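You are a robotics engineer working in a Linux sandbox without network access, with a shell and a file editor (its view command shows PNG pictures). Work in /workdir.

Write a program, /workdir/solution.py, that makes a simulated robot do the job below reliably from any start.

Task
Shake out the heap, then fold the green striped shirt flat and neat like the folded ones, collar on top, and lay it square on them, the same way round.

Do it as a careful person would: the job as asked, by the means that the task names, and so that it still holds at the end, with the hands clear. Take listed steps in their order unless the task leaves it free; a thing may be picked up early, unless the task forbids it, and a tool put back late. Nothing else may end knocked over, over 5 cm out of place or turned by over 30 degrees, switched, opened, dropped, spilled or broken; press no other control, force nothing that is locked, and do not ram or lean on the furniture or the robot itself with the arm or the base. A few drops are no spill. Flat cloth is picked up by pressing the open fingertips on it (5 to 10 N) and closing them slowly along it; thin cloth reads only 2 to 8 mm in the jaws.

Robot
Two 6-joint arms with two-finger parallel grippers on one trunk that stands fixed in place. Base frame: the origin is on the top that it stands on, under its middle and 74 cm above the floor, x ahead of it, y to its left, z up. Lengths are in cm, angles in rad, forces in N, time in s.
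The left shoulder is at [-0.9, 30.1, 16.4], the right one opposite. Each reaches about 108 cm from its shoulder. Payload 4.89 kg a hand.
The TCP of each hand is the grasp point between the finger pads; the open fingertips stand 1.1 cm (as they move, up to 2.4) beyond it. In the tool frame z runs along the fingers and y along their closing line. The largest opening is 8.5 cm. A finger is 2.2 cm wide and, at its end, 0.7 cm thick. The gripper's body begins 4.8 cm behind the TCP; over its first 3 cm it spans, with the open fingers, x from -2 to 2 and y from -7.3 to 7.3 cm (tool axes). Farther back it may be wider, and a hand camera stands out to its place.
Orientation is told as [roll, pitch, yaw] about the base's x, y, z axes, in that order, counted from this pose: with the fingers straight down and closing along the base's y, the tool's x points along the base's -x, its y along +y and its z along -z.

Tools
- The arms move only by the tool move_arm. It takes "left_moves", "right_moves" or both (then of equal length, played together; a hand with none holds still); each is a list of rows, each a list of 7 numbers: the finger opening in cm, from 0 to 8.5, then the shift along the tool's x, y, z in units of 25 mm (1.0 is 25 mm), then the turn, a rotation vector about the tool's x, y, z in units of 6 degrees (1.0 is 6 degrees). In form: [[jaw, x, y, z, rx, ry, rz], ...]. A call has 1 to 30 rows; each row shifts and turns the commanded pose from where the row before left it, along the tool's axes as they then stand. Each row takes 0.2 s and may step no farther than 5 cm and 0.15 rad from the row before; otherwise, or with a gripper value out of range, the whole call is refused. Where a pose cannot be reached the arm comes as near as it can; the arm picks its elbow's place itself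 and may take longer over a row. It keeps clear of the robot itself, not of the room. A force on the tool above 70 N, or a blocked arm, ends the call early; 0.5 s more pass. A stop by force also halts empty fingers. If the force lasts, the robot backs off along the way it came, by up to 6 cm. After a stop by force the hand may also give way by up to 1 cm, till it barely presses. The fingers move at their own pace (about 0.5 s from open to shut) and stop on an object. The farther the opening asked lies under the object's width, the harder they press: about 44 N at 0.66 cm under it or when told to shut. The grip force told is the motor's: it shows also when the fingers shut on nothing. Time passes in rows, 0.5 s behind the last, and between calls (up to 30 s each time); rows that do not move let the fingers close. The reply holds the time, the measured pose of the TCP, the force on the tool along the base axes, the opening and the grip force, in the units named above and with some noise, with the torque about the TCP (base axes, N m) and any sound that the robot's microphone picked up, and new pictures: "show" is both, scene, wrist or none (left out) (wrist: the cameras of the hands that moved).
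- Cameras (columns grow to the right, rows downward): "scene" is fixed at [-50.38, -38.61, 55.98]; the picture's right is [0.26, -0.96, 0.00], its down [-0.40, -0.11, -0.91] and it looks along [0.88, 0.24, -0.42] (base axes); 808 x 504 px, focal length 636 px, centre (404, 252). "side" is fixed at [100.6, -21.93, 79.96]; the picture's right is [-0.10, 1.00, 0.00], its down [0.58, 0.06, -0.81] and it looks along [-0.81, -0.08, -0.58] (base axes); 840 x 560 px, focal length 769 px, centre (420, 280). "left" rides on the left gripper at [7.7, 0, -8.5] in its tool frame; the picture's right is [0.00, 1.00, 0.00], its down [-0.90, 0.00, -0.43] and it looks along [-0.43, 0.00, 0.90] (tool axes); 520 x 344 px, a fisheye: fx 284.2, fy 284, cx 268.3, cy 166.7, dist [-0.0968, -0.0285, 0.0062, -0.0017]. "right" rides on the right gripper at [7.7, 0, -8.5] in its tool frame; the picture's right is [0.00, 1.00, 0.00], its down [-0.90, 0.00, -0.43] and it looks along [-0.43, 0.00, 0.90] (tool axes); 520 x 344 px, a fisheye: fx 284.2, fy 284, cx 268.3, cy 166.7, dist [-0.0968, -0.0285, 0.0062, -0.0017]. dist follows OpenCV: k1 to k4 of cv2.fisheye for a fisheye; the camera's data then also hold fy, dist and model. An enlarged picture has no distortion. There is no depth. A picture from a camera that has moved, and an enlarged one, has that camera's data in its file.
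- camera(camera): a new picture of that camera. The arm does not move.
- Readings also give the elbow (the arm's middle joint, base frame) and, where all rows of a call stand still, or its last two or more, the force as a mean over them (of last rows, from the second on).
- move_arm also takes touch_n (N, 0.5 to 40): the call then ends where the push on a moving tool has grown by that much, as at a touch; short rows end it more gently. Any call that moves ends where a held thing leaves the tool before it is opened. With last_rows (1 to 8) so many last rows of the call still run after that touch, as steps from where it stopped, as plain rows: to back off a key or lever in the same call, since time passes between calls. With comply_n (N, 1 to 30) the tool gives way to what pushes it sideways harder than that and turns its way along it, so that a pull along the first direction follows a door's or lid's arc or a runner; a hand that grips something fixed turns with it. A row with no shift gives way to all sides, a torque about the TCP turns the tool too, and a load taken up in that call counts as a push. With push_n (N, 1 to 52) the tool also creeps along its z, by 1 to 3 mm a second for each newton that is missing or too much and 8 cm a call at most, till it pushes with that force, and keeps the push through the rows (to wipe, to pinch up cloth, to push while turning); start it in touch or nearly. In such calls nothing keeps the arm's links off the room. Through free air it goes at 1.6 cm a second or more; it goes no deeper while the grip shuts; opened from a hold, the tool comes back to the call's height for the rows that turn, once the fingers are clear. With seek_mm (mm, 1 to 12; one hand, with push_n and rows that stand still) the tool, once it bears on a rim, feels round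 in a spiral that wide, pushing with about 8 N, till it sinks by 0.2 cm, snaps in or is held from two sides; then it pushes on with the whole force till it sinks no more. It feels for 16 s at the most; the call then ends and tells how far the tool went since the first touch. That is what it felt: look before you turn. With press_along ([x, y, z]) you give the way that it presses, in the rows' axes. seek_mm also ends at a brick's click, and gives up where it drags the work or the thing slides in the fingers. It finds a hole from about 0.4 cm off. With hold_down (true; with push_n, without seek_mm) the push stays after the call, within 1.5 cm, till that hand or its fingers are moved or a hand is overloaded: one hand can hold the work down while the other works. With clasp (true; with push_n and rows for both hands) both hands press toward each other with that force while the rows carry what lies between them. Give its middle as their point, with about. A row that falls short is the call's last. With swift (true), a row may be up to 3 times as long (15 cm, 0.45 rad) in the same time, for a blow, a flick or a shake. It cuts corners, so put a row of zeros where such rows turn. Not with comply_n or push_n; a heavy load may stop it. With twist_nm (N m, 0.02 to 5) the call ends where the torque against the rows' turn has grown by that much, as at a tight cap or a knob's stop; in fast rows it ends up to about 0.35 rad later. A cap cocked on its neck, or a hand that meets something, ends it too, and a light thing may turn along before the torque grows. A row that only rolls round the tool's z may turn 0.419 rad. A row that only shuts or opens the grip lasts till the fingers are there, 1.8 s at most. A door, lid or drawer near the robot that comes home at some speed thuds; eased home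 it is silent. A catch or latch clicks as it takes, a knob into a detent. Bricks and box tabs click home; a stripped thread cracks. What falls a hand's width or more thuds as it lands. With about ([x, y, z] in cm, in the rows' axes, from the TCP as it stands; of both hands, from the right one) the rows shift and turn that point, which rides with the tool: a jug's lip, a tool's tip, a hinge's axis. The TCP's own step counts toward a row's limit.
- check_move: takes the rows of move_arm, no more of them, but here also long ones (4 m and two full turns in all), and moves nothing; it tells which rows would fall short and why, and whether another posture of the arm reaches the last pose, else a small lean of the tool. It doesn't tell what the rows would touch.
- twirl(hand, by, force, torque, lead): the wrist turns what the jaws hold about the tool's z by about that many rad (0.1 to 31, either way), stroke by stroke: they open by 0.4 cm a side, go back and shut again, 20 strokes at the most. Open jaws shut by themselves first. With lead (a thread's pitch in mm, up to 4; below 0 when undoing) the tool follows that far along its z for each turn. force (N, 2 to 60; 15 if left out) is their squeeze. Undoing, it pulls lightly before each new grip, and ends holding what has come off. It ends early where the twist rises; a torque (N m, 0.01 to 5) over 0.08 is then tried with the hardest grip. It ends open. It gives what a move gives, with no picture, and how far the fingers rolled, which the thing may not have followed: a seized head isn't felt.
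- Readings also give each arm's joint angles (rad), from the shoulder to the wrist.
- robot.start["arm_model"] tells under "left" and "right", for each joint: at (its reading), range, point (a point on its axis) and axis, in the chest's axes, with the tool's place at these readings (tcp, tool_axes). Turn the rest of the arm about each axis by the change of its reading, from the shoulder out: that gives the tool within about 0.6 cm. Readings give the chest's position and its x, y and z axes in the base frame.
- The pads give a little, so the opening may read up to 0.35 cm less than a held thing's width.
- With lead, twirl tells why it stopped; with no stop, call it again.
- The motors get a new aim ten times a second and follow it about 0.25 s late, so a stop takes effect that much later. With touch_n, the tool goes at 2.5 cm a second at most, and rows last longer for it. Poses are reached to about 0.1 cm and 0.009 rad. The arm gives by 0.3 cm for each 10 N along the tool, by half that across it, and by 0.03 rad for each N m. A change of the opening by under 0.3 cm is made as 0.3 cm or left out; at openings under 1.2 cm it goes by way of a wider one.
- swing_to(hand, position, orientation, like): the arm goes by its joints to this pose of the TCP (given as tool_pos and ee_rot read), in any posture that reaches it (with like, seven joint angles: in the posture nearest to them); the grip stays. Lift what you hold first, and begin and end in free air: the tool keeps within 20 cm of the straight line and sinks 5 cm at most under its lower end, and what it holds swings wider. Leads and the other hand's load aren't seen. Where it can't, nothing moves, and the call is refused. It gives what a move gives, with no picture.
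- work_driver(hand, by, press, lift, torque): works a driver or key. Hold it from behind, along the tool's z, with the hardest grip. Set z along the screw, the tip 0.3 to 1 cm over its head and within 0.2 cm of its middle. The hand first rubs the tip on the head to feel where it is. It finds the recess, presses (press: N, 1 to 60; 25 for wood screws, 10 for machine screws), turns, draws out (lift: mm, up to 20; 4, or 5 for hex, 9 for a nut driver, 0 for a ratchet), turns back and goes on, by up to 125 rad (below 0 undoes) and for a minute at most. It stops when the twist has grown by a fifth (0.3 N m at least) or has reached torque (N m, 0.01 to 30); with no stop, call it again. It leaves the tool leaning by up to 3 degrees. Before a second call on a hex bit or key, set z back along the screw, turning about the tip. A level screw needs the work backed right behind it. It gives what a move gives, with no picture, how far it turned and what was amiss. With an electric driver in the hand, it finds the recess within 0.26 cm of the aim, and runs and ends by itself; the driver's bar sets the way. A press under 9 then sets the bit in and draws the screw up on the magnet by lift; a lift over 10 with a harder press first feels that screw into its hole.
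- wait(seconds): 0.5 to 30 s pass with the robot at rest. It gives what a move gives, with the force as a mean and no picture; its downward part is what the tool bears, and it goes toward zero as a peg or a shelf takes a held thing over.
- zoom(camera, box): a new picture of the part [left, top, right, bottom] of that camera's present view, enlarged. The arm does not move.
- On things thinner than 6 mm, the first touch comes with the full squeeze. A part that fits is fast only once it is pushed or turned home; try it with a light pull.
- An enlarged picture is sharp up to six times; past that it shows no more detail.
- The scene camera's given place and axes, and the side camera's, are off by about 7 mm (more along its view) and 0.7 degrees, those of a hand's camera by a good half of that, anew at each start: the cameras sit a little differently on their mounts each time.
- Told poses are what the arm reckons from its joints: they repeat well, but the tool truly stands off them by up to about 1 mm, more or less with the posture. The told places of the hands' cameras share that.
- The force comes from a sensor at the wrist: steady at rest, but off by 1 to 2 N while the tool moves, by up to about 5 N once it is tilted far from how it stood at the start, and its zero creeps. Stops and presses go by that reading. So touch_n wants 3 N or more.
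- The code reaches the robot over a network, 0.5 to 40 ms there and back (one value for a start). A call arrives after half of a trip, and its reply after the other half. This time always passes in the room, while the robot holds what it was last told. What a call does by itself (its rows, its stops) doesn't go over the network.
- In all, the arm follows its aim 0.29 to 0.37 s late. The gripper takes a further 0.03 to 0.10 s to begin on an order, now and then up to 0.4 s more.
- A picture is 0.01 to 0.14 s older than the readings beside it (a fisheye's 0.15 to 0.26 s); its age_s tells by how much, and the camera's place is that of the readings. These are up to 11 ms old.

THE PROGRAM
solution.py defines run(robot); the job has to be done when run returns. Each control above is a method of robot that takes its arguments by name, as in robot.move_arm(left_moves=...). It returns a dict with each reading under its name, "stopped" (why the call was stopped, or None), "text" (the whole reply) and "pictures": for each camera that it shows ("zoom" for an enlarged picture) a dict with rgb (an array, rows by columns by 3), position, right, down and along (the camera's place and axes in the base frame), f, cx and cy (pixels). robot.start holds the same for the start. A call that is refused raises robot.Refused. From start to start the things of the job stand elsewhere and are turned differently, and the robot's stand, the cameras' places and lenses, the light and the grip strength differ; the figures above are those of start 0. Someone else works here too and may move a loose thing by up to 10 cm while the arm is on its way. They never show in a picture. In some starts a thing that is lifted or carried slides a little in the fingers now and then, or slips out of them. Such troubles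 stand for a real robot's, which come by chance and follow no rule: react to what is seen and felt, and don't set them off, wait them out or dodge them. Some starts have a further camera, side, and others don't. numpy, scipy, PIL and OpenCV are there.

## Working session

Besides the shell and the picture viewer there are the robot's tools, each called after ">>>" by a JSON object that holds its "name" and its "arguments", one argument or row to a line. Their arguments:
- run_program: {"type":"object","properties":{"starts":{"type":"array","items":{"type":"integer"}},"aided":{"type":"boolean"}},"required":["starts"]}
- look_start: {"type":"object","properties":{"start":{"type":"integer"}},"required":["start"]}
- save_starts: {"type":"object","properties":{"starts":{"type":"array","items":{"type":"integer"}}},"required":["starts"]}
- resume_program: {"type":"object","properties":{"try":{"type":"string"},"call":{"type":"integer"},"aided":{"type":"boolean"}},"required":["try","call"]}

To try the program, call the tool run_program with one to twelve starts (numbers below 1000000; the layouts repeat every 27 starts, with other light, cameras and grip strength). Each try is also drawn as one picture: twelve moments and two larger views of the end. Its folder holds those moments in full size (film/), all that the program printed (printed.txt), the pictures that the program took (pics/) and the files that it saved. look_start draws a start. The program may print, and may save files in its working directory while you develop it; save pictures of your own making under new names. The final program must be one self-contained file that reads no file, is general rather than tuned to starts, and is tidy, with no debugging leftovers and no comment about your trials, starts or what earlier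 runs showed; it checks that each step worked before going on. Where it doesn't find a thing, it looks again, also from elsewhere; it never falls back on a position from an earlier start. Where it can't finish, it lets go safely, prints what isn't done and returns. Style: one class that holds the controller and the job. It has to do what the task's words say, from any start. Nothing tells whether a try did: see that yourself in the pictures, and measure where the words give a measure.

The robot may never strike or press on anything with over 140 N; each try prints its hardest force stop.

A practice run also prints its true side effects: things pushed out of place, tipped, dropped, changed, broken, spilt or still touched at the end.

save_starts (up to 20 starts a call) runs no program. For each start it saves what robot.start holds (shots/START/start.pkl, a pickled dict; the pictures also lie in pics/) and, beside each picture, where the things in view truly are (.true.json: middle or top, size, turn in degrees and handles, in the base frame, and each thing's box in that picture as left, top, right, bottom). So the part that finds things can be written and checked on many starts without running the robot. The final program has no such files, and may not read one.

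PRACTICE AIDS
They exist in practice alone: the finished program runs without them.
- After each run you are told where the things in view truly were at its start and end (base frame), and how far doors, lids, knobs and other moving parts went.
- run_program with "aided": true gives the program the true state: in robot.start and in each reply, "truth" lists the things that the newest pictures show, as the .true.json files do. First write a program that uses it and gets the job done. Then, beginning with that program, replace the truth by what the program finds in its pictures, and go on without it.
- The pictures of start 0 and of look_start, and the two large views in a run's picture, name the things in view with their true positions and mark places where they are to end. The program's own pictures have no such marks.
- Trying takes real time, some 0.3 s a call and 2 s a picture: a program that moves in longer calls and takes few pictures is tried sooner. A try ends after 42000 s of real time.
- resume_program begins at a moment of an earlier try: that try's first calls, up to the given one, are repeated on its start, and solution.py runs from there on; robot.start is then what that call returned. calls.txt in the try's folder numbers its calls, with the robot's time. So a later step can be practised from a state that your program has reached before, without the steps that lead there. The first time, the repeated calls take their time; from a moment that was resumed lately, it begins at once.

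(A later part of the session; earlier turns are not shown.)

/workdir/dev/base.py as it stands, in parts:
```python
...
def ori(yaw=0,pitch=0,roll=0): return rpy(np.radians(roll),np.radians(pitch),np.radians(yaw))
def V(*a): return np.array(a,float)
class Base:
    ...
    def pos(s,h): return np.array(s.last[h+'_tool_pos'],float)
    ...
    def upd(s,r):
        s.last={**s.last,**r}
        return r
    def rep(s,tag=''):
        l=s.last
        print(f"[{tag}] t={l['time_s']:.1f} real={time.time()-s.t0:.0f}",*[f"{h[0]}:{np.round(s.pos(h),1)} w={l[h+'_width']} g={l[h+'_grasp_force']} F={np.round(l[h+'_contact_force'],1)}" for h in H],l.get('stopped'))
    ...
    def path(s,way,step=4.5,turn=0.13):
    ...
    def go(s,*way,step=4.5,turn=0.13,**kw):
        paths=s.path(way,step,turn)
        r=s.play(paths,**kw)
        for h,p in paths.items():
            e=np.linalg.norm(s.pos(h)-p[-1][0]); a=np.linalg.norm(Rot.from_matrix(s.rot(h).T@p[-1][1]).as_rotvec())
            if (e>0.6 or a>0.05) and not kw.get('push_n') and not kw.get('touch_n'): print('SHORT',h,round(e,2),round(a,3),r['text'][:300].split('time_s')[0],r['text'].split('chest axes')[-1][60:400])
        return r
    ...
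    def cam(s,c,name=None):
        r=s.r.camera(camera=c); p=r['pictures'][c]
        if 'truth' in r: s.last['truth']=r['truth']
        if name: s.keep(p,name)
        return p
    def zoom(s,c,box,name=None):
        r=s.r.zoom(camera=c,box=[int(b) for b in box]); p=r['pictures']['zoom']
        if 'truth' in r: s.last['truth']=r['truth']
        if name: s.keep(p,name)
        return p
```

>>> {"name": "run_program", "arguments": {
  "starts": [2],
  "aided": true
}}

```text
start 2: the program ran to its end; ended at 34 s after 13 calls; force stops 0; side effects: fs shirt is still touched; picture: runs/004_start2/film.png
truly, at the start (base frame, cm): green striped shirt middle [21.7, 21.9, 3.2], its own corners (two of the hem, then the upper outer ends) [[14.0, 19.7, 0.1], [21.0, 22.1, 0.1], [28.6, 13.2, 0.1], [14.6, 28.2, 0.1]], the middle of its top edge [30.4, 21.5, 0.5], 21% lying open; folded striped shirt middle [22.4, -19.5, 3.9], turned -100.0 degrees; shirt board middle [22.5, -20.0, 2.3], turned -101.0 degrees; folded striped shirt middle [21.8, -20.0, 1.8], turned -103.0 degrees
truly, at the end (base frame, cm): green striped shirt middle [44.5, 10.2, 51.4], its own corners (two of the hem, then the upper outer ends) [[40.8, 6.9, 44.0], [42.5, 11.1, 49.3], [51.8, 6.6, 44.5], [36.4, 9.0, 35.6]], the middle of its top edge [53.4, 12.8, 45.4], 13% lying open; folded striped shirt middle [22.4, -19.5, 3.9], turned -100.0 degrees; shirt board middle [22.5, -20.0, 2.3], turned -101.0 degrees
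4, 'rgb': (520, 520, 3)}
[above] t=4.4 real=22 l:[21.7 21.8 20. ] w=8.53 g=0.1 F=[ 1.2  0.1 -0.2] r:[ 45. -25.  45.] w=8.53 g=0.1 F=[-0.8  0.6 -0.2] None
[in] t=6.4 real=56 l:[21.7 21.8  7. ] w=8.53 g=0.1 F=[0.1 0.3 0.1] r:[ 45. -25.  45.] w=8.53 g=0.0 F=[-0.7  0.9  0. ] None
[shut] t=24.0 real=545 l:[21.7 21.8  7. ] w=0.88 g=31.7 F=[0.  0.2 0.3] r:[ 45. -25.  45.] w=8.53 g=0.2 F=[-0.9  0.4 -0.1] None
[up] t=31.6 real=751 l:[45. 10. 60.] w=0.88 g=31.2 F=[-0.5 -0.1 -1.4] r:[ 45.  -39.9  35. ] w=8.53 g=0.0 F=[-4.5 -0.8  3.1] None
time_s: 31.6
left_tool_pos: [45.01, 10.01, 60.02]
left_ee_rot: [0.0, 0.004, 0.004]
left_contact_force: [-0.5, -0.1, -1.4]
left_wrist_torque: [0.03, -0.06, 0.01]
left_width: 0.88
left_grasp_force: 31.2
left_joint angles: [0.417, 0.232, 0.0, 0.595, 0.826, 1.569, 0.421]
left_elbow: [14.7, 37.41, 57.79]
right_tool_pos: [45.0, -39.93, 35.05]
right_ee_rot: [0.007, -1.052, 1.564]
right_contact_force: [-4.5, -0.8, 3.1]
right_wrist_torque: [-0.39, -0.29, -0.52]
right_width: 8.53
right_grasp_force: 0.0
right_joint angles: [-0.766, -0.096, 0.0, 1.768, 0.789, 0.895, -2.663]
right_elbow: [3.49, -38.7, 58.7]
left joints allow a turn about the tool's z of: [3.491, -2.618]
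right joints allow a turn about the tool's z of: [5.585, -0.349]
chest position: [-0.01, 0.01, 16.39]
chest axes: [[1.0, 0.0, 0.0], [0.0, 1.0, 0.0], [0.0, 0.0, 1.0]] {'name': 'green striped shirt', 'centre': [44.5, 10.2, 51.4], 'corners': [[54.4, 12.2, 47.0], [40.7, 16.5, 38.5], [35.4, 5.1, 44.1], [52.9, 5.7, 44.8]], 'top_z': 62.6, 'own_corners': [[40.8, 6.9, 44.0], [42.5, 11.2, 49.3], [51.8, 6.6, 44.5], [36.5, 9.0, 35.6]], 'lies_open': 0.13, 'neck': [53.4, 12.8, 45.4]}
[wait] t=34.2 real=813 l:[45. 10. 60.] w=0.88 g=31.5 F=[-0.1  0.2 -1.6] r:[ 45.  -39.9  35. ] w=8.53 g=0.1 F=[-4.6 -0.4  2.8] None
{'stopped': None, 'text': 'every row is in reach', 'every row is in reach': '', 'truth': [{'name': 'green striped shirt', 'centre': [44.5, 10.2, 51.4], 'corners': [[54.5, 12.2, 47.0], [40.7, 16.5, 38.5], [35.3, 5.0, 44.1], [52.9, 5.7, 44.8]], 'top_z': 62.6, 'own_corners': [[40.8, 6.9, 44.0], [42.5, 11.1, 49.3], [51.8, 6.6, 44.5], [36.4, 9.0, 35.6]], 'lies_open': 0.13, 'neck': [53.4, 12.8, 45.4]}, {'name': 'folded striped shirt', 'centre': [22.4, -19.5, 3.9], 'size': [18.9, 22.9, 2.1], 'yaw': -100.0, 'tilt': 0, 'foot_top_z': [2.9, 5.0]}, {'name': 'shirt board', 'centre': [22.5, -20.0, 2.3], 'size': [22.0, 26.6, 4.5], 'yaw': -101.0, 'tilt': 0, 'foot_top_z': [0.0, 4.5]}], 'pictures': {}}
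```

```bash
cd /workdir; ls -R runs/004_start2 | head -60; cat runs/004_start2/calls.txt | cut -c1-250; head -c 2500 runs/004_start2/printed.txt; python3 -c "import mujoco; print(mujoco.__version__)"; lscpu | head -20
```

```text
runs/004_start2:
calls.txt
film
film.png
pics
printed.txt
solution.py
v0.pkl
v1.pkl
v2.pkl
v3.pkl

runs/004_start2/film:
00_0s.png
01_0s.png
02_6s.png
03_6s.png
04_24s.png
05_24s.png
06_31s.png
07_31s.png
08_32s.png
09_32s.png
10_34s.png
11_34s.png

runs/004_start2/pics:
000_left.json
000_left.png
000_right.json
000_right.png
000_scene.json
000_scene.png
000_side.json
000_side.png
002_left.json
002_left.png
003_zoom.json
003_zoom.png
004_zoom.json
004_zoom.png
005_zoom.json
005_zoom.png
011_left.json
011_left.png
011_right.json
011_right.png
011_scene.json
011_scene.png
012_left.json
012_left.png
012_right.json
012_right.png
012_scene.json
012_scene.png
013_side.json
013_side.png
1 2.5 s move_arm
2 2.5 s camera
3 2.5 s zoom
4 2.5 s zoom
5 2.5 s zoom
6 4.4 s move_arm
7 6.4 s move_arm
8 24.0 s move_arm
9 30.8 s move_arm
10 31.6 s move_arm
11 31.6 s camera
12 34.2 s wait
13 34.2 s check_move
/workdir/runs/004_start2 [{'name': 'green striped shirt', 'centre': [21.7, 21.9, 3.2], 'corners': [[32.4, 19.7, 0.2], [12.6, 30.0, 0.3], [10.7, 24.7, 0.4], [28.9, 11.3, 0.9]], 'top_z': 11.1, 'own_corners': [[14.0, 19.7, 0.1], [21.0, 22.1, 0.1], [28.6, 13.2, 0.1], [14.6, 28.2, 0.1]], 'lies_open': 0.21, 'neck': [30.4, 21.5, 0.5]}, {'name': 'folded striped shirt', 'centre': [22.4, -19.5, 3.9], 'size': [18.9, 22.9, 2.1], 'yaw': -100.0, 'tilt': 0, 'foot_top_z': [2.9, 5.0]}, {'name': 'shirt board', 'centre': [22.5, -20.0, 2.3], 'size': [22.0, 26.6, 4.5], 'yaw': -101.0, 'tilt': 0, 'foot_top_z': [0.0, 4.5]}, {'name': 'folded striped shirt', 'centre': [21.8, -20.0, 1.8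], 'size': [18.9, 22.9, 2.1], 'yaw': -103.0, 'tilt': 0, 'foot_top_z': [0.8, 2.9]}]
[] t=0.0 real=0 l:[42.9 50.6 35. ] w=8.53 g=0.1 F=[0. 0. 0.] r:[46.8  7.2 27. ] w=8.53 g=0.2 F=[0. 0. 0.] None
[view] t=2.5 real=9 l:[30.  22.  44.9] w=8.53 g=0.0 F=[1.2 2.5 0.4] r:[ 44.9 -25.   45. ] w=8.53 g=0.1 F=[-0.9  0.1 -0.2] None
time_s: 2.5
left_tool_pos: [29.96, 21.98, 44.94]
left_ee_rot: [0.003, 0.435, 0.0]
left_contact_force: [1.2, 2.5, 0.4]
left_wrist_torque: [-0.29, 0.18, 0.15]
left_width: 8.53
left_grasp_force: 0.0
left_joint angles: [0.187, -0.208, 0.0, 1.438, 0.803, 1.496, 0.171]
left_elbow: [-2.72, 42.89, 58.01]
right_tool_pos: [44.92, -25.04, 45.04]
right_ee_rot: [0.007, 0.433, -0.002]
right_contact_force: [-0.9, 0.1, -0.2]
right_wrist_torque: [-0.05, -0.08, 0.0]
right_width: 8.53
right_grasp_force: 0.1
right_joint angles: [0.068, 0.091, 0.0, 1.155, 0.815, 1.534, 0.065]
right_elbow: [9.82, -41.01, 58.71]
left joints allow a turn about the tool's z of: [3.142, -2.793]
right joints allow a turn about the tool's z of: [2.967, -2.967]
chest position: [-0.01, 0.01, 16.39]
chest axes: [[1.0, -0.0001, 0.0], [0.0001, 1.0, 0.0], [0.0, 0.0, 1.0]]
[cam] t=2.5 real=12 l:[30.  22.  44.9] w=8.53 g=0.0 F=[1.2 2.5 0.4] r:[ 44.9 -25.   45. ] w=8.53 g=0.1 F=[-0.9  0.1 -0.2] None
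[zoom] t=2.5 real=13 l:[30.  22.  44.9] w=8.53 g=0.0 F=[1.2 2.5 0.4] r:[ 44.9 -25.   45. ] w=8.53 g=0.1 F=[-0.9  0.1 -0.2] None
{'position': array([26.62, 21.97, 55.87]), 'right': array([6.0e-04, 1.0e+00, 4.3e-03]), 'down': array([ 9.999e-01, -6.000e-04,  1.130e-02]), 'along': array([ 0.0113,  0.0043, -0.9999]), 'f': 679.3, 'cx': 260.5, 'cy': 261.6, 'age_s': 0.187, 'rgb': (520, 520, 3)}
{'position': array([26.63, 21.97, 55.87]), 'right': array([4.0e-04, 1.0e+00, 3.9e-03]), 'down': array([ 1.00e+00, -5.00e-04,  1.11e-02]), 'along': array([ 0.0113.10.0bash: lscpu: command not found
```

View /workdir/runs/004_start2/film.png

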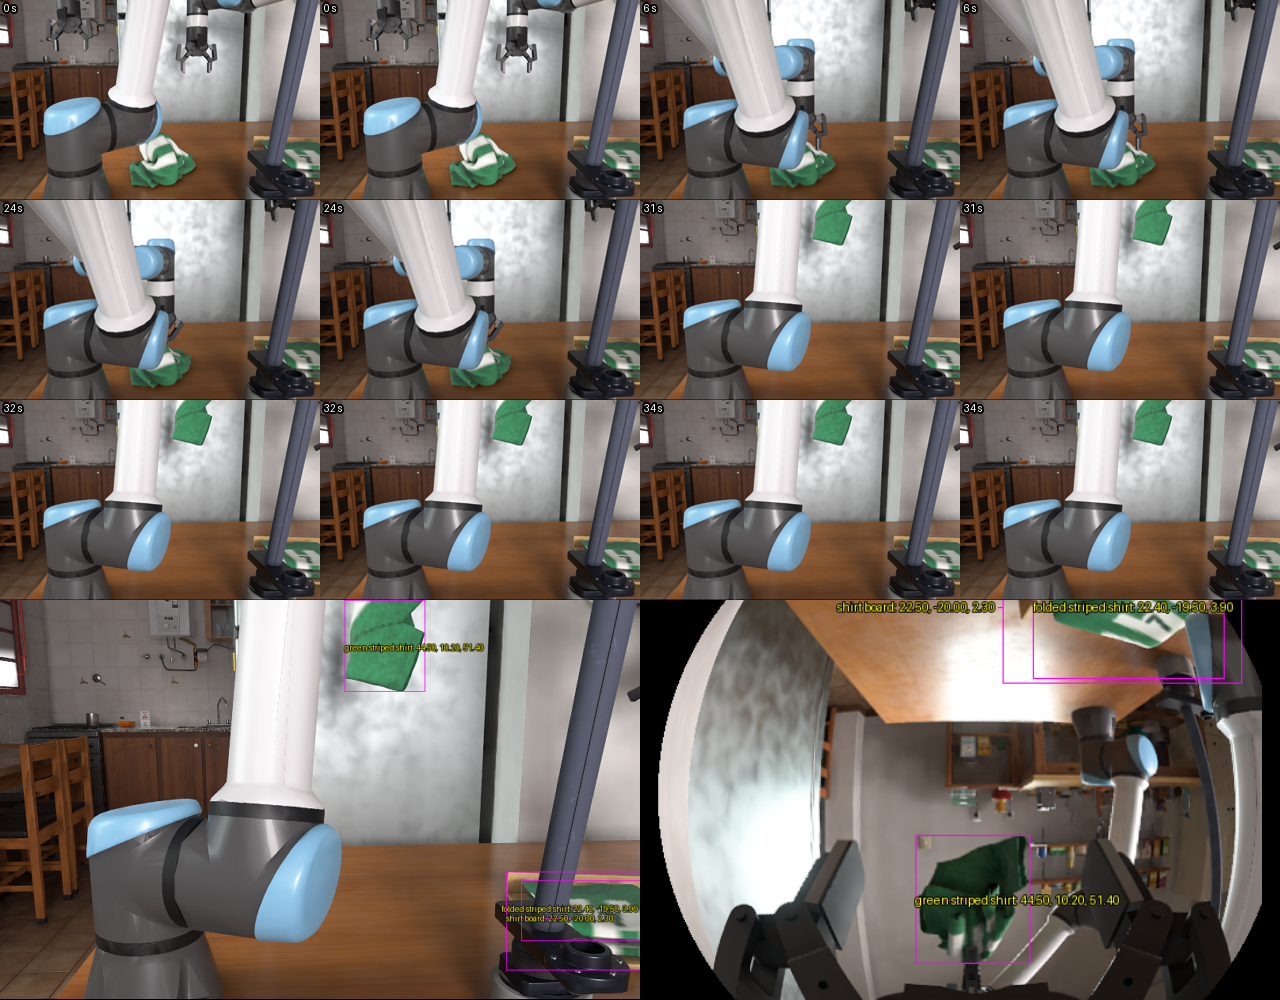

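View /workdir/dev/m1.jpg

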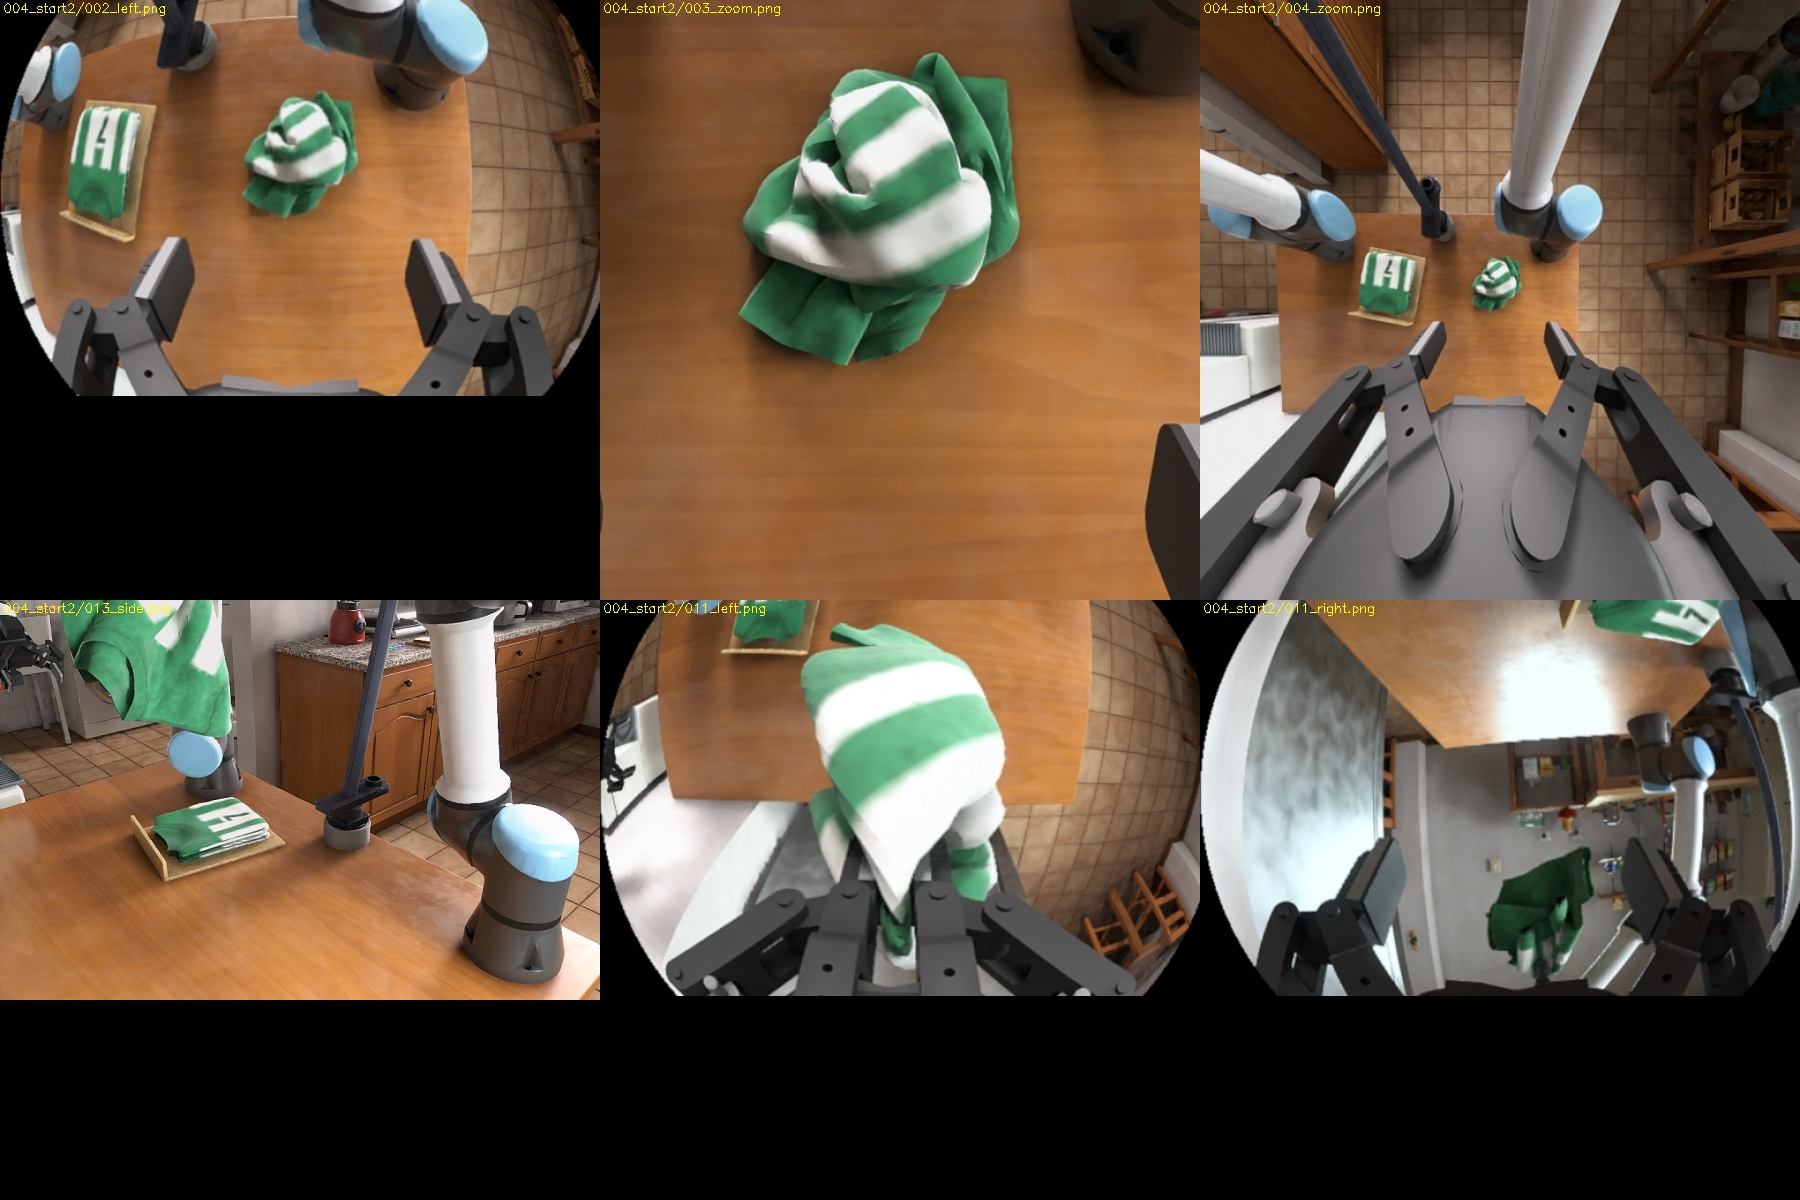

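```bash
cd /workdir; cat > solution.py <<'E'
import sys; sys.path.insert(0,'/workdir/dev')
from base import *
def run(robot):
    s=Base(robot); print(time.ctime())
    s.go({'left':(V(40,22,52),ori(0,25),5),'right':(V(40,-22,52),ori(0,25),8.5)}); s.rep('view')
    for h in H:
        s.zoom(h,[60,0,460,344],h+'_wide'); s.cam(h,h+'_fish')
    pickle.dump(s.last,open('state.pkl','wb'))
    if abs(robot.start['left_tool_pos'][0]-56.01)<0.1:
        for rows in ([[4,0,0,0,0,0,0]],[[3,0,0,0,0,0,0],[2,0,0,0,0,0,0],[1,0,0,0,0,0,0],[0,0,0,0,0,0,0]],[[4,0,0,0,0,0,0]],[[3,0,0,-.02,0,0,0],[2,0,0,-.02,0,0,0],[1,0,0,-.02,0,0,0],[0,0,0,-.02,0,0,0]],[[4,0,0,.1,0,0,0]],[[3,0,0,-.1,0,0,0],[2,0,0,.1,0,0,0],[1,0,0,-.1,0,0,0],[0,0,0,.1,0,0,0]],[[0,0,0,0,0,0,0]]*3,[[0,0,0,1.9,0,0,0]]*3,[[0,0,0,-1.9,0,0,0]]*3):
            t=s.last['time_s']; s.upd(robot.move_arm(left_moves=rows)); print(rows,round(s.last['time_s']-t,1),s.last['left_width'],s.pos('left'))
        print(robot.check_move(left_moves=[[0,0,-16,0,0,0,0]])['text'])
        print(robot.check_move(left_moves=[[0,14,-8,0,0,0,0]])['text'])
        print(robot.check_move(left_moves=[[0,-40,0,0,0,0,0]])['text'])
    print(time.ctime())
E
```

```text
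(no output)
```

>>> {"name": "run_program", "arguments": {
  "starts": [0,1,3,4,5,6,7,8,9,10,11,12],
  "aided": true
}}

```text
start 0: the program ran to its end; ended at 15 s after 17 calls; force stops 0; side effects: none; picture: runs/005_start0/film.png
truly, at the start (base frame, cm): green striped shirt middle [12.6, -16.9, 3.2], its own corners (two of the hem, then the upper outer ends) [[19.1, -21.4, 0.1], [12.9, -17.6, 0.1], [14.7, -6.0, 0.1], [12.3, -26.4, 0.1]], the middle of its top edge [7.3, -10.0, 0.5], 20% lying open; folded striped shirt middle [40.4, 11.9, 3.9], turned 54.0 degrees; folded striped shirt middle [41.2, 12.1, 1.8], turned 51.0 degrees; shirt board middle [40.6, 12.4, 2.3], turned 53.0 degrees
truly, at the end (base frame, cm): green striped shirt middle [12.6, -16.9, 3.2], its own corners (two of the hem, then the upper outer ends) [[19.1, -21.4, 0.1], [12.9, -17.6, 0.1], [14.7, -6.0, 0.1], [12.3, -26.4, 0.1]], the middle of its top edge [7.3, -10.0, 0.5], 20% lying open
Thu Dec 31 15:01:03 2026
[view] t=2.7 real=9 l:[39.9 22.  52. ] w=5.08 g=0.0 F=[ 0.9  0.4 -0.1] r:[ 40. -22.  52.] w=8.52 g=0.2 F=[ 1.4  0.8 -0.1] None
[[4, 0, 0, 0, 0, 0, 0]] 1.1 4.08 [39.96 22.02 52.02]
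[[3, 0, 0, 0, 0, 0, 0], [2, 0, 0, 0, 0, 0, 0], [1, 0, 0, 0, 0, 0, 0], [0, 0, 0, 0, 0, 0, 0]] 1.6 0.0 [39.97 22.01 52.01]
[[4, 0, 0, 0, 0, 0, 0]] 1.0 4.0 [39.97 22.01 52.01]
[[3, 0, 0, -0.02, 0, 0, 0], [2, 0, 0, -0.02, 0, 0, 0], [1, 0, 0, -0.02, 0, 0, 0], [0, 0, 0, -0.02, 0, 0, 0]] 2.2 0.0 [40.07 22.04 52.21]
[[4, 0, 0, 0.1, 0, 0, 0]] 1.5 4.0 [39.98 22.03 52.  ]
[[3, 0, 0, -0.1, 0, 0, 0], [2, 0, 0, 0.1, 0, 0, 0], [1, 0, 0, -0.1, 0, 0, 0], [0, 0, 0, 0.1, 0, 0, 0]] 1.4 0.0 [40.01 22.04 51.98]
[[0, 0, 0, 0, 0, 0, 0], [0, 0, 0, 0, 0, 0, 0], [0, 0, 0, 0, 0, 0, 0]] 1.2 0.0 [40.01 22.04 51.98]
[[0, 0, 0, 1.9, 0, 0, 0], [0, 0, 0, 1.9, 0, 0, 0], [0, 0, 0, 1.9, 0, 0, 0]] 1.3 0.0 [33.9  22.02 38.99]
[[0, 0, 0, -1.9, 0, 0, 0], [0, 0, 0, -1.9, 0, 0, 0], [0, 0, 0, -1.9, 0, 0, 0]] 1.2 0.0 [39.9  22.08 51.96]
left hand would fall short: row 1 (row 1: joint 3 at its end (1 is at the shoulder); short by 11.9 cm and 0.0 rad; no clear posture reaches the last pose from here; it does with the tool turned by [-0.471, 0.0, 0.227] rad about the base axes)
every row is in reach
left hand would fall short: row 1 (row 1: joint 3 at its end (1 is at the shoulder); short by 67.1 cm and 0.0 rad; no clear posture reaches the last pose from here)
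Thu Dec 31 15:01:59 2026

start 1: the program ran to its end; ended at 2 s after 5 calls; force stops 0; side effects: none; picture: runs/005_start1/film.png
truly, at the start (base frame, cm): green striped shirt middle [38.2, -15.6, 3.2], its own corners (two of the hem, then the upper outer ends) [[43.4, -9.5, 0.1], [38.9, -15.3, 0.1], [27.6, -12.3, 0.1], [47.6, -16.9, 0.1]], the middle of its top edge [30.8, -20.1, 0.5], 21% lying open
truly, at the end (base frame, cm): green striped shirt middle [38.2, -15.6, 3.2], its own corners (two of the hem, then the upper outer ends) [[43.4, -9.5, 0.1], [38.9, -15.3, 0.1], [27.6, -12.3, 0.1], [47.6, -16.9, 0.1]], the middle of its top edge [30.8, -20.1, 0.5], 21% lying open
Thu Dec 31 15:01:03 2026
[view] t=2.4 real=7 l:[39.9 22.  52. ] w=5.02 g=0.0 F=[ 0.8 -0.5  0.2] r:[ 40.  -21.9  52. ] w=8.51 g=0.1 F=[-0.3  2.  -1.4] None
Thu Dec 31 15:01:17 2026

start 3: the program ran to its end; ended at 3 s after 5 calls; force stops 0; side effects: none; picture: runs/005_start3/film.png
truly, at the start (base frame, cm): green striped shirt middle [45.0, -17.4, 3.2], its own corners (two of the hem, then the upper outer ends) [[50.3, -11.4, 0.1], [45.7, -17.2, 0.1], [34.5, -13.9, 0.1], [54.4, -18.9, 0.1]], the middle of its top edge [37.5, -21.8, 0.5], 21% lying open
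truly, at the end (base frame, cm): green striped shirt middle [45.0, -17.4, 3.2], its own corners (two of the hem, then the upper outer ends) [[50.3, -11.4, 0.1], [45.7, -17.2, 0.1], [34.5, -13.9, 0.1], [54.4, -18.9, 0.1]], the middle of its top edge [37.5, -21.8, 0.5], 21% lying open
Thu Dec 31 15:01:02 2026
[view] t=2.5 real=9 l:[40. 22. 52.] w=4.96 g=0.1 F=[ 0.7 -0.6 -1. ] r:[ 39.9 -21.9  52. ] w=8.53 g=0.0 F=[ 1.  -1.5  1.1] None
Thu Dec 31 15:01:18 2026

start 4: the program ran to its end; ended at 3 s after 5 calls; force stops 0; side effects: none; picture: runs/005_start4/film.png
truly, at the start (base frame, cm): green striped shirt middle [40.7, -7.6, 3.2], its own corners (two of the hem, then the upper outer ends) [[45.1, -0.9, 0.1], [41.4, -7.2, 0.1], [29.8, -5.7, 0.1], [50.2, -7.6, 0.1]], the middle of its top edge [34.0, -13.0, 0.5], 20% lying open
truly, at the end (base frame, cm): green striped shirt middle [40.7, -7.6, 3.2], its own corners (two of the hem, then the upper outer ends) [[45.1, -0.9, 0.1], [41.4, -7.2, 0.1], [29.8, -5.7, 0.1], [50.2, -7.6, 0.1]], the middle of its top edge [34.0, -13.0, 0.5], 20% lying open
Thu Dec 31 15:01:51 2026
[view] t=2.4 real=9 l:[40. 22. 52.] w=4.95 g=0.1 F=[ 0.2 -1.1  0.5] r:[ 40. -22.  52.] w=8.51 g=0.0 F=[ 0.4 -0.2 -1. ] None
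Thu Dec 31 15:02:08 2026

start 5: the program ran to its end; ended at 2 s after 5 calls; force stops 0; side effects: none; picture: runs/005_start5/film.png
truly, at the start (base frame, cm): green striped shirt middle [24.0, -25.9, 3.2], its own corners (two of the hem, then the upper outer ends) [[31.9, -27.1, 0.1], [24.6, -26.4, 0.1], [21.2, -15.2, 0.1], [27.9, -34.6, 0.1]], the middle of its top edge [16.3, -22.0, 0.5], 21% lying open; folded striped shirt middle [19.3, 20.4, 3.9], turned 105.0 degrees; folded striped shirt middle [19.7, 21.1, 1.8], turned 102.0 degrees
truly, at the end (base frame, cm): green striped shirt middle [24.0, -25.9, 3.2], its own corners (two of the hem, then the upper outer ends) [[31.9, -27.1, 0.1], [24.6, -26.4, 0.1], [21.2, -15.2, 0.1], [27.9, -34.6, 0.1]], the middle of its top edge [16.3, -22.0, 0.5], 21% lying open
Thu Dec 31 15:01:50 2026
[view] t=2.0 real=8 l:[39.9 22.  52. ] w=4.99 g=0.0 F=[-0.2 -1.3 -0.6] r:[ 40. -22.  52.] w=8.53 g=0.1 F=[-0.1 -0.3  0.9] None
Thu Dec 31 15:02:05 2026

start 6: the program ran to its end; ended at 3 s after 5 calls; force stops 0; side effects: none; picture: runs/005_start6/film.png
truly, at the start (base frame, cm): green striped shirt middle [29.8, -13.0, 3.2], its own corners (two of the hem, then the upper outer ends) [[37.7, -12.3, 0.1], [30.4, -13.3, 0.1], [24.4, -3.3, 0.1], [35.6, -20.5, 0.1]], the middle of its top edge [21.3, -11.1, 0.5], 21% lying open; folded striped shirt middle [32.2, 24.4, 3.9], turned 83.0 degrees; folded striped shirt middle [32.8, 24.9, 1.8], turned 81.0 degrees; shirt board middle [32.1, 24.9, 2.3], turned 82.0 degrees
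truly, at the end (base frame, cm): green striped shirt middle [29.8, -13.0, 3.2], its own corners (two of the hem, then the upper outer ends) [[37.7, -12.3, 0.1], [30.4, -13.3, 0.1], [24.4, -3.3, 0.1], [35.6, -20.5, 0.1]], the middle of its top edge [21.3, -11.1, 0.5], 21% lying open
Thu Dec 31 15:01:49 2026
[view] t=2.5 real=11 l:[39.9 21.9 52. ] w=4.99 g=0.1 F=[-0.7  0.1 -2.1] r:[ 40.  -22.1  52. ] w=8.5 g=0.1 F=[ 0.  -0.2  0.2] None
Thu Dec 31 15:02:08 2026

start 7: the program ran to its end; ended at 2 s after 5 calls; force stops 0; side effects: none; picture: runs/005_start7/film.png
truly, at the start (base frame, cm): green striped shirt middle [16.0, -13.5, 3.2], its own corners (two of the hem, then the upper outer ends) [[21.0, -19.7, 0.1], [16.1, -14.3, 0.1], [21.0, -3.7, 0.1], [13.0, -22.6, 0.1]], the middle of its top edge [12.8, -5.4, 0.5], 21% lying open; folded striped shirt middle [44.5, 9.6, 3.9], turned 69.0 degrees; folded striped shirt middle [45.3, 9.9, 1.8], turned 67.0 degrees; shirt board middle [44.5, 10.1, 2.3], turned 68.0 degrees
truly, at the end (base frame, cm): green striped shirt middle [16.0, -13.5, 3.2], its own corners (two of the hem, then the upper outer ends) [[21.0, -19.7, 0.1], [16.1, -14.3, 0.1], [21.0, -3.7, 0.1], [13.0, -22.6, 0.1]], the middle of its top edge [12.8, -5.4, 0.5], 21% lying open
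Thu Dec 31 15:01:49 2026
[view] t=2.3 real=8 l:[39.9 22.  52. ] w=4.97 g=0.1 F=[-0.9  0.1 -1.2] r:[ 39.9 -22.   52. ] w=8.51 g=0.0 F=[ 0.1  1.  -0.3] None
Thu Dec 31 15:02:04 2026

start 8: the program ran to its end; ended at 2 s after 5 calls; force stops 0; side effects: none; picture: runs/005_start8/film.png
truly, at the start (base frame, cm): green striped shirt middle [38.5, -13.8, 3.2], its own corners (two of the hem, then the upper outer ends) [[44.1, -8.1, 0.1], [39.2, -13.6, 0.1], [28.2, -9.9, 0.1], [47.8, -15.8, 0.1]], the middle of its top edge [30.8, -17.9, 0.5], 21% lying open
truly, at the end (base frame, cm): green striped shirt middle [38.5, -13.8, 3.2], its own corners (two of the hem, then the upper outer ends) [[44.1, -8.1, 0.1], [39.2, -13.6, 0.1], [28.2, -9.9, 0.1], [47.8, -15.8, 0.1]], the middle of its top edge [30.8, -17.9, 0.5], 21% lying open
Thu Dec 31 15:01:48 2026
[view] t=2.0 real=5 l:[40.  22.1 52. ] w=4.99 g=0.1 F=[-1.9  1.   0. ] r:[ 40. -22.  52.] w=8.51 g=0.0 F=[0.9 0.  0.6] None
Thu Dec 31 15:02:00 2026

start 9: the program ran to its end; ended at 2 s after 5 calls; force stops 0; side effects: none; picture: runs/005_start9/film.png
truly, at the start (base frame, cm): green striped shirt middle [40.5, -16.2, 3.2], its own corners (two of the hem, then the upper outer ends) [[47.8, -12.9, 0.1], [41.2, -16.3, 0.1], [32.3, -8.8, 0.1], [48.4, -21.4, 0.1]], the middle of its top edge [31.9, -17.2, 0.5], 21% lying open
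truly, at the end (base frame, cm): green striped shirt middle [40.5, -16.2, 3.2], its own corners (two of the hem, then the upper outer ends) [[47.8, -12.9, 0.1], [41.2, -16.3, 0.1], [32.3, -8.8, 0.1], [48.4, -21.4, 0.1]], the middle of its top edge [31.9, -17.2, 0.5], 21% lying open
Thu Dec 31 15:01:50 2026
[view] t=2.3 real=9 l:[40. 22. 52.] w=5.03 g=0.0 F=[-0.9  1.5  0.1] r:[ 39.9 -22.   52. ] w=8.52 g=0.0 F=[1.1 1.4 0.1] None
Thu Dec 31 15:02:06 2026

start 10: the program ran to its end; ended at 3 s after 5 calls; force stops 0; side effects: none; picture: runs/005_start10/film.png
truly, at the start (base frame, cm): green striped shirt middle [44.6, -23.6, 3.2], its own corners (two of the hem, then the upper outer ends) [[51.9, -20.4, 0.1], [45.3, -23.7, 0.1], [36.4, -16.1, 0.1], [52.5, -28.8, 0.1]], the middle of its top edge [35.9, -24.5, 0.5], 21% lying open; folded striped shirt middle [24.6, 13.2, 3.9], turned 122.0 degrees; folded striped shirt middle [24.8, 14.0, 1.8], turned 120.0 degrees; shirt board middle [24.2, 13.5, 2.3], turned 121.0 degrees
truly, at the end (base frame, cm): green striped shirt middle [44.6, -23.6, 3.2], its own corners (two of the hem, then the upper outer ends) [[51.9, -20.4, 0.1], [45.3, -23.7, 0.1], [36.4, -16.1, 0.1], [52.5, -28.8, 0.1]], the middle of its top edge [35.9, -24.5, 0.5], 21% lying open
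Thu Dec 31 15:01:02 2026
[view] t=2.5 real=7 l:[40.  22.1 52. ] w=5.0 g=0.0 F=[-0.4 -0.8  0.6] r:[ 39.9 -21.9  52. ] w=8.5 g=0.0 F=[ 0.4 -0.6 -0.5] None
Thu Dec 31 15:01:16 2026

start 11: the program ran to its end; ended at 3 s after 5 calls; force stops 0; side effects: none; picture: runs/005_start11/film.png
truly, at the start (base frame, cm): green striped shirt middle [26.9, -17.9, 3.2], its own corners (two of the hem, then the upper outer ends) [[34.9, -17.4, 0.1], [27.6, -18.2, 0.1], [21.9, -8.1, 0.1], [32.5, -25.6, 0.1]], the middle of its top edge [18.5, -15.8, 0.5], 20% lying open; folded striped shirt middle [29.9, 28.1, 3.9], turned 86.0 degrees
truly, at the end (base frame, cm): green striped shirt middle [26.9, -17.9, 3.2], its own corners (two of the hem, then the upper outer ends) [[34.9, -17.4, 0.1], [27.6, -18.2, 0.1], [21.9, -8.1, 0.1], [32.5, -25.6, 0.1]], the middle of its top edge [18.5, -15.8, 0.5], 20% lying open
Thu Dec 31 15:01:02 2026
[view] t=2.5 real=10 l:[39.9 22.  52. ] w=5.04 g=0.0 F=[-1.5  1.3  0.8] r:[ 40. -22.  52.] w=8.52 g=0.0 F=[1.1 0.6 0. ] None
Thu Dec 31 15:01:20 2026

start 12: the program ran to its end; ended at 2 s after 5 calls; force stops 0; side effects: none; picture: runs/005_start12/film.png
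truly, at the start (base frame, cm): green striped shirt middle [22.0, -23.2, 3.2], its own corners (two of the hem, then the upper outer ends) [[29.8, -21.6, 0.1], [22.6, -23.4, 0.1], [15.7, -14.0, 0.1], [28.5, -30.0, 0.1]], the middle of its top edge [13.3, -22.1, 0.5], 21% lying open; folded striped shirt middle [19.4, 18.8, 3.9], turned 89.0 degrees; folded striped shirt middle [19.9, 19.4, 1.8], turned 86.0 degrees; shirt board middle [19.2, 19.3, 2.3], turned 87.0 degrees
truly, at the end (base frame, cm): green striped shirt middle [22.0, -23.2, 3.2], its own corners (two of the hem, then the upper outer ends) [[29.8, -21.6, 0.1], [22.6, -23.4, 0.1], [15.7, -14.0, 0.1], [28.5, -30.0, 0.1]], the middle of its top edge [13.3, -22.1, 0.5], 21% lying open
Thu Dec 31 15:01:03 2026
[view] t=2.2 real=8 l:[40. 22. 52.] w=5.04 g=0.0 F=[ 0.9  0.5 -0.2] r:[ 39.9 -22.   52. ] w=8.53 g=0.0 F=[ 0.   0.2 -0.1] None
Thu Dec 31 15:01:18 2026
```

```bash
cd /workdir; for d in runs/0*; do echo $d $(grep -h 2026 $d/printed.txt 2>/dev/null| cut -c12-19); done
```

```text
runs/003_start12
runs/004_start2
runs/005_start0 15:01:03 15:01:59
runs/005_start1 15:01:03 15:01:17
runs/005_start10 15:01:02 15:01:16
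runs/005_start11 15:01:02 15:01:20
runs/005_start12 15:01:03 15:01:18
runs/005_start3 15:01:02 15:01:18
runs/005_start4 15:01:51 15:02:08
runs/005_start5 15:01:50 15:02:05
runs/005_start6 15:01:49 15:02:08
runs/005_start7 15:01:49 15:02:04
runs/005_start8 15:01:48 15:02:00
runs/005_start9 15:01:50 15:02:06
```

```bash
cd /workdir; cat > solution.py <<'E'
import sys; sys.path.insert(0,'/workdir/dev')
from base import *
def run(robot):
    s=Base(robot)
    s.go({'left':(V(40,22,52),ori(0,25),5),'right':(V(40,-22,52),ori(0,25),8.5)})
    for h in H:
        s.zoom(h,[60,0,460,344],h+'_wide'); s.cam(h,h+'_fish')
    pickle.dump(s.last,open('state.pkl','wb'))
E
```

```text
(no output)
```

>>> {"name": "run_program", "arguments": {
  "starts": [2,13,14,15,16,17,18,19,20,21,22,23],
  "aided": true
}}

```text
start 2: the program ran to its end; ended at 3 s after 5 calls; force stops 0; side effects: none; picture: runs/006_start2/film.png
truly, at the start (base frame, cm): green striped shirt middle [21.7, 21.9, 3.2], its own corners (two of the hem, then the upper outer ends) [[14.0, 19.7, 0.1], [21.0, 22.1, 0.1], [28.6, 13.2, 0.1], [14.6, 28.2, 0.1]], the middle of its top edge [30.4, 21.5, 0.5], 21% lying open; folded striped shirt middle [22.4, -19.5, 3.9], turned -100.0 degrees; shirt board middle [22.5, -20.0, 2.3], turned -101.0 degrees; folded striped shirt middle [21.8, -20.0, 1.8], turned -103.0 degrees
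truly, at the end (base frame, cm): green striped shirt middle [21.7, 21.9, 3.2], its own corners (two of the hem, then the upper outer ends) [[14.0, 19.7, 0.1], [21.0, 22.1, 0.1], [28.6, 13.2, 0.1], [14.6, 28.2, 0.1]], the middle of its top edge [30.4, 21.5, 0.5], 21% lying open

start 13: the program ran to its end; ended at 3 s after 5 calls; force stops 0; side effects: none; picture: runs/006_start13/film.png
truly, at the start (base frame, cm): green striped shirt middle [20.8, 19.4, 3.2], its own corners (two of the hem, then the upper outer ends) [[12.9, 17.9, 0.1], [20.1, 19.6, 0.1], [27.0, 10.2, 0.1], [14.3, 26.3, 0.1]], the middle of its top edge [29.4, 18.2, 0.5], 20% lying open; folded striped shirt middle [22.0, -19.0, 3.9], turned -95.0 degrees; folded striped shirt middle [21.4, -19.5, 1.8], turned -98.0 degrees; shirt board middle [22.2, -19.5, 2.3], turned -97.0 degrees
truly, at the end (base frame, cm): green striped shirt middle [20.8, 19.4, 3.2], its own corners (two of the hem, then the upper outer ends) [[12.9, 17.9, 0.1], [20.1, 19.6, 0.1], [27.0, 10.2, 0.1], [14.3, 26.3, 0.1]], the middle of its top edge [29.4, 18.2, 0.5], 20% lying open

start 14: the program ran to its end; ended at 2 s after 5 calls; force stops 0; side effects: none; picture: runs/006_start14/film.png
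truly, at the start (base frame, cm): green striped shirt middle [41.6, -13.4, 3.2], its own corners (two of the hem, then the upper outer ends) [[48.9, -10.2, 0.1], [42.4, -13.5, 0.1], [33.5, -5.8, 0.1], [49.5, -18.7, 0.1]], the middle of its top edge [33.0, -14.2, 0.5], 21% lying open
truly, at the end (base frame, cm): green striped shirt middle [41.6, -13.4, 3.2], its own corners (two of the hem, then the upper outer ends) [[48.9, -10.2, 0.1], [42.4, -13.5, 0.1], [33.5, -5.8, 0.1], [49.5, -18.7, 0.1]], the middle of its top edge [33.0, -14.2, 0.5], 21% lying open

start 15: the program ran to its end; ended at 3 s after 5 calls; force stops 0; side effects: none; picture: runs/006_start15/film.png
truly, at the start (base frame, cm): green striped shirt middle [58.0, -27.9, 3.2], its own corners (two of the hem, then the upper outer ends) [[64.6, -23.5, 0.1], [58.7, -27.8, 0.1], [48.7, -21.8, 0.1], [66.6, -31.8, 0.1]], the middle of its top edge [49.6, -30.2, 0.5], 20% lying open; folded striped shirt middle [25.0, 5.3, 3.9], turned 130.0 degrees
truly, at the end (base frame, cm): green striped shirt middle [58.0, -27.9, 3.2], its own corners (two of the hem, then the upper outer ends) [[64.6, -23.5, 0.1], [58.7, -27.8, 0.1], [48.7, -21.8, 0.1], [66.6, -31.8, 0.1]], the middle of its top edge [49.6, -30.2, 0.5], 20% lying open

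start 16: the program ran to its end; ended at 2 s after 5 calls; force stops 0; side effects: none; picture: runs/006_start16/film.png
truly, at the start (base frame, cm): green striped shirt middle [51.1, -28.1, 3.2], its own corners (two of the hem, then the upper outer ends) [[57.2, -22.9, 0.1], [51.8, -27.9, 0.1], [41.2, -23.1, 0.1], [60.1, -30.9, 0.1]], the middle of its top edge [43.0, -31.3, 0.5], 21% lying open; folded striped shirt middle [21.6, 8.5, 3.9], turned 135.0 degrees; folded striped shirt middle [21.5, 9.4, 1.8], turned 132.0 degrees; shirt board middle [21.1, 8.8, 2.3], turned 134.0 degrees
truly, at the end (base frame, cm): green striped shirt middle [51.1, -28.1, 3.2], its own corners (two of the hem, then the upper outer ends) [[57.2, -22.9, 0.1], [51.8, -27.9, 0.1], [41.2, -23.1, 0.1], [60.1, -30.9, 0.1]], the middle of its top edge [43.0, -31.3, 0.5], 21% lying open

start 17: the program ran to its end; ended at 3 s after 5 calls; force stops 0; side effects: none; picture: runs/006_start17/film.png
truly, at the start (base frame, cm): green striped shirt middle [11.7, 16.4, 3.2], its own corners (two of the hem, then the upper outer ends) [[3.8, 14.9, 0.1], [11.0, 16.6, 0.1], [17.8, 7.1, 0.1], [5.2, 23.3, 0.1]], the middle of its top edge [20.3, 15.2, 0.5], 20% lying open; folded striped shirt middle [24.2, -19.7, 3.9], turned -111.0 degrees
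truly, at the end (base frame, cm): green striped shirt middle [11.7, 16.4, 3.2], its own corners (two of the hem, then the upper outer ends) [[3.8, 14.9, 0.1], [11.0, 16.6, 0.1], [17.8, 7.1, 0.1], [5.2, 23.3, 0.1]], the middle of its top edge [20.3, 15.2, 0.5], 20% lying open

start 18: the program ran to its end; ended at 2 s after 5 calls; force stops 0; side effects: none; picture: runs/006_start18/film.png
truly, at the start (base frame, cm): green striped shirt middle [20.8, -1.2, 3.2], its own corners (two of the hem, then the upper outer ends) [[27.6, 3.0, 0.1], [21.6, -1.2, 0.1], [11.7, 5.1, 0.1], [29.4, -5.3, 0.1]], the middle of its top edge [12.4, -3.3, 0.5], 21% lying open
truly, at the end (base frame, cm): green striped shirt middle [20.8, -1.2, 3.2], its own corners (two of the hem, then the upper outer ends) [[27.6, 3.0, 0.1], [21.6, -1.2, 0.1], [11.7, 5.1, 0.1], [29.4, -5.3, 0.1]], the middle of its top edge [12.4, -3.3, 0.5], 21% lying open

start 19: the program ran to its end; ended at 3 s after 5 calls; force stops 0; side effects: none; picture: runs/006_start19/film.png
truly, at the start (base frame, cm): green striped shirt middle [16.9, -24.0, 3.1], its own corners (two of the hem, then the upper outer ends) [[24.7, -24.4, 0.1], [17.4, -24.3, 0.1], [13.1, -13.4, 0.1], [21.3, -32.2, 0.1]], the middle of its top edge [8.7, -20.6, 0.5], 21% lying open; folded striped shirt middle [22.4, 17.8, 3.9], turned 66.0 degrees; folded striped shirt middle [23.2, 18.1, 1.8], turned 63.0 degrees
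truly, at the end (base frame, cm): green striped shirt middle [16.9, -23.9, 3.1], its own corners (two of the hem, then the upper outer ends) [[24.7, -24.4, 0.2], [17.4, -24.3, 0.1], [13.1, -13.4, 0.1], [21.3, -32.2, 0.1]], the middle of its top edge [8.7, -20.6, 0.5], 21% lying open

start 20: the program ran to its end; ended at 2 s after 5 calls; force stops 0; side effects: none; picture: runs/006_start20/film.png
truly, at the start (base frame, cm): green striped shirt middle [26.6, -2.2, 3.2], its own corners (two of the hem, then the upper outer ends) [[31.2, 4.3, 0.1], [27.2, -1.9, 0.1], [15.7, 0.1, 0.1], [36.0, -2.7, 0.1]], the middle of its top edge [19.6, -7.4, 0.5], 21% lying open
truly, at the end (base frame, cm): green striped shirt middle [26.6, -2.2, 3.2], its own corners (two of the hem, then the upper outer ends) [[31.2, 4.3, 0.1], [27.2, -1.9, 0.1], [15.7, 0.1, 0.1], [36.0, -2.7, 0.1]], the middle of its top edge [19.6, -7.4, 0.5], 21% lying open

start 21: the program ran to its end; ended at 3 s after 5 calls; force stops 0; side effects: none; picture: runs/006_start21/film.png
truly, at the start (base frame, cm): green striped shirt middle [28.1, -24.4, 3.2], its own corners (two of the hem, then the upper outer ends) [[36.0, -23.3, 0.1], [28.8, -24.7, 0.1], [22.3, -15.0, 0.1], [34.3, -31.6, 0.1]], the middle of its top edge [19.5, -23.0, 0.5], 20% lying open
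truly, at the end (base frame, cm): green striped shirt middle [28.1, -24.4, 3.2], its own corners (two of the hem, then the upper outer ends) [[36.0, -23.3, 0.1], [28.8, -24.7, 0.1], [22.3, -15.0, 0.1], [34.3, -31.6, 0.1]], the middle of its top edge [19.5, -23.0, 0.5], 20% lying open

start 22: the program ran to its end; ended at 2 s after 5 calls; force stops 0; side effects: none; picture: runs/006_start22/film.png
truly, at the start (base frame, cm): green striped shirt middle [50.3, -15.9, 3.2], its own corners (two of the hem, then the upper outer ends) [[54.8, -9.3, 0.1], [50.9, -15.5, 0.1], [39.4, -13.7, 0.1], [59.7, -16.2, 0.1]], the middle of its top edge [43.3, -21.1, 0.5], 21% lying open
truly, at the end (base frame, cm): green striped shirt middle [50.3, -15.9, 3.2], its own corners (two of the hem, then the upper outer ends) [[54.8, -9.3, 0.1], [50.9, -15.5, 0.1], [39.4, -13.7, 0.1], [59.7, -16.2, 0.1]], the middle of its top edge [43.3, -21.1, 0.5], 21% lying open

start 23: the program ran to its end; ended at 3 s after 5 calls; force stops 0; side effects: none; picture: runs/006_start23/film.png
truly, at the start (base frame, cm): green striped shirt middle [30.7, -12.3, 3.2], its own corners (two of the hem, then the upper outer ends) [[38.4, -10.2, 0.1], [31.4, -12.5, 0.1], [23.9, -3.5, 0.1], [37.6, -18.7, 0.1]], the middle of its top edge [22.0, -11.7, 0.5], 21% lying open; folded striped shirt middle [29.5, 23.5, 3.9], turned 93.0 degrees; folded striped shirt middle [30.0, 24.2, 1.8], turned 90.0 degrees; shirt board middle [29.3, 24.0, 2.3], turned 92.0 degrees
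truly, at the end (base frame, cm): green striped shirt middle [30.7, -12.3, 3.2], its own corners (two of the hem, then the upper outer ends) [[38.4, -10.2, 0.1], [31.4, -12.5, 0.1], [23.9, -3.5, 0.1], [37.6, -18.7, 0.1]], the middle of its top edge [22.0, -11.7, 0.5], 21% lying open
```

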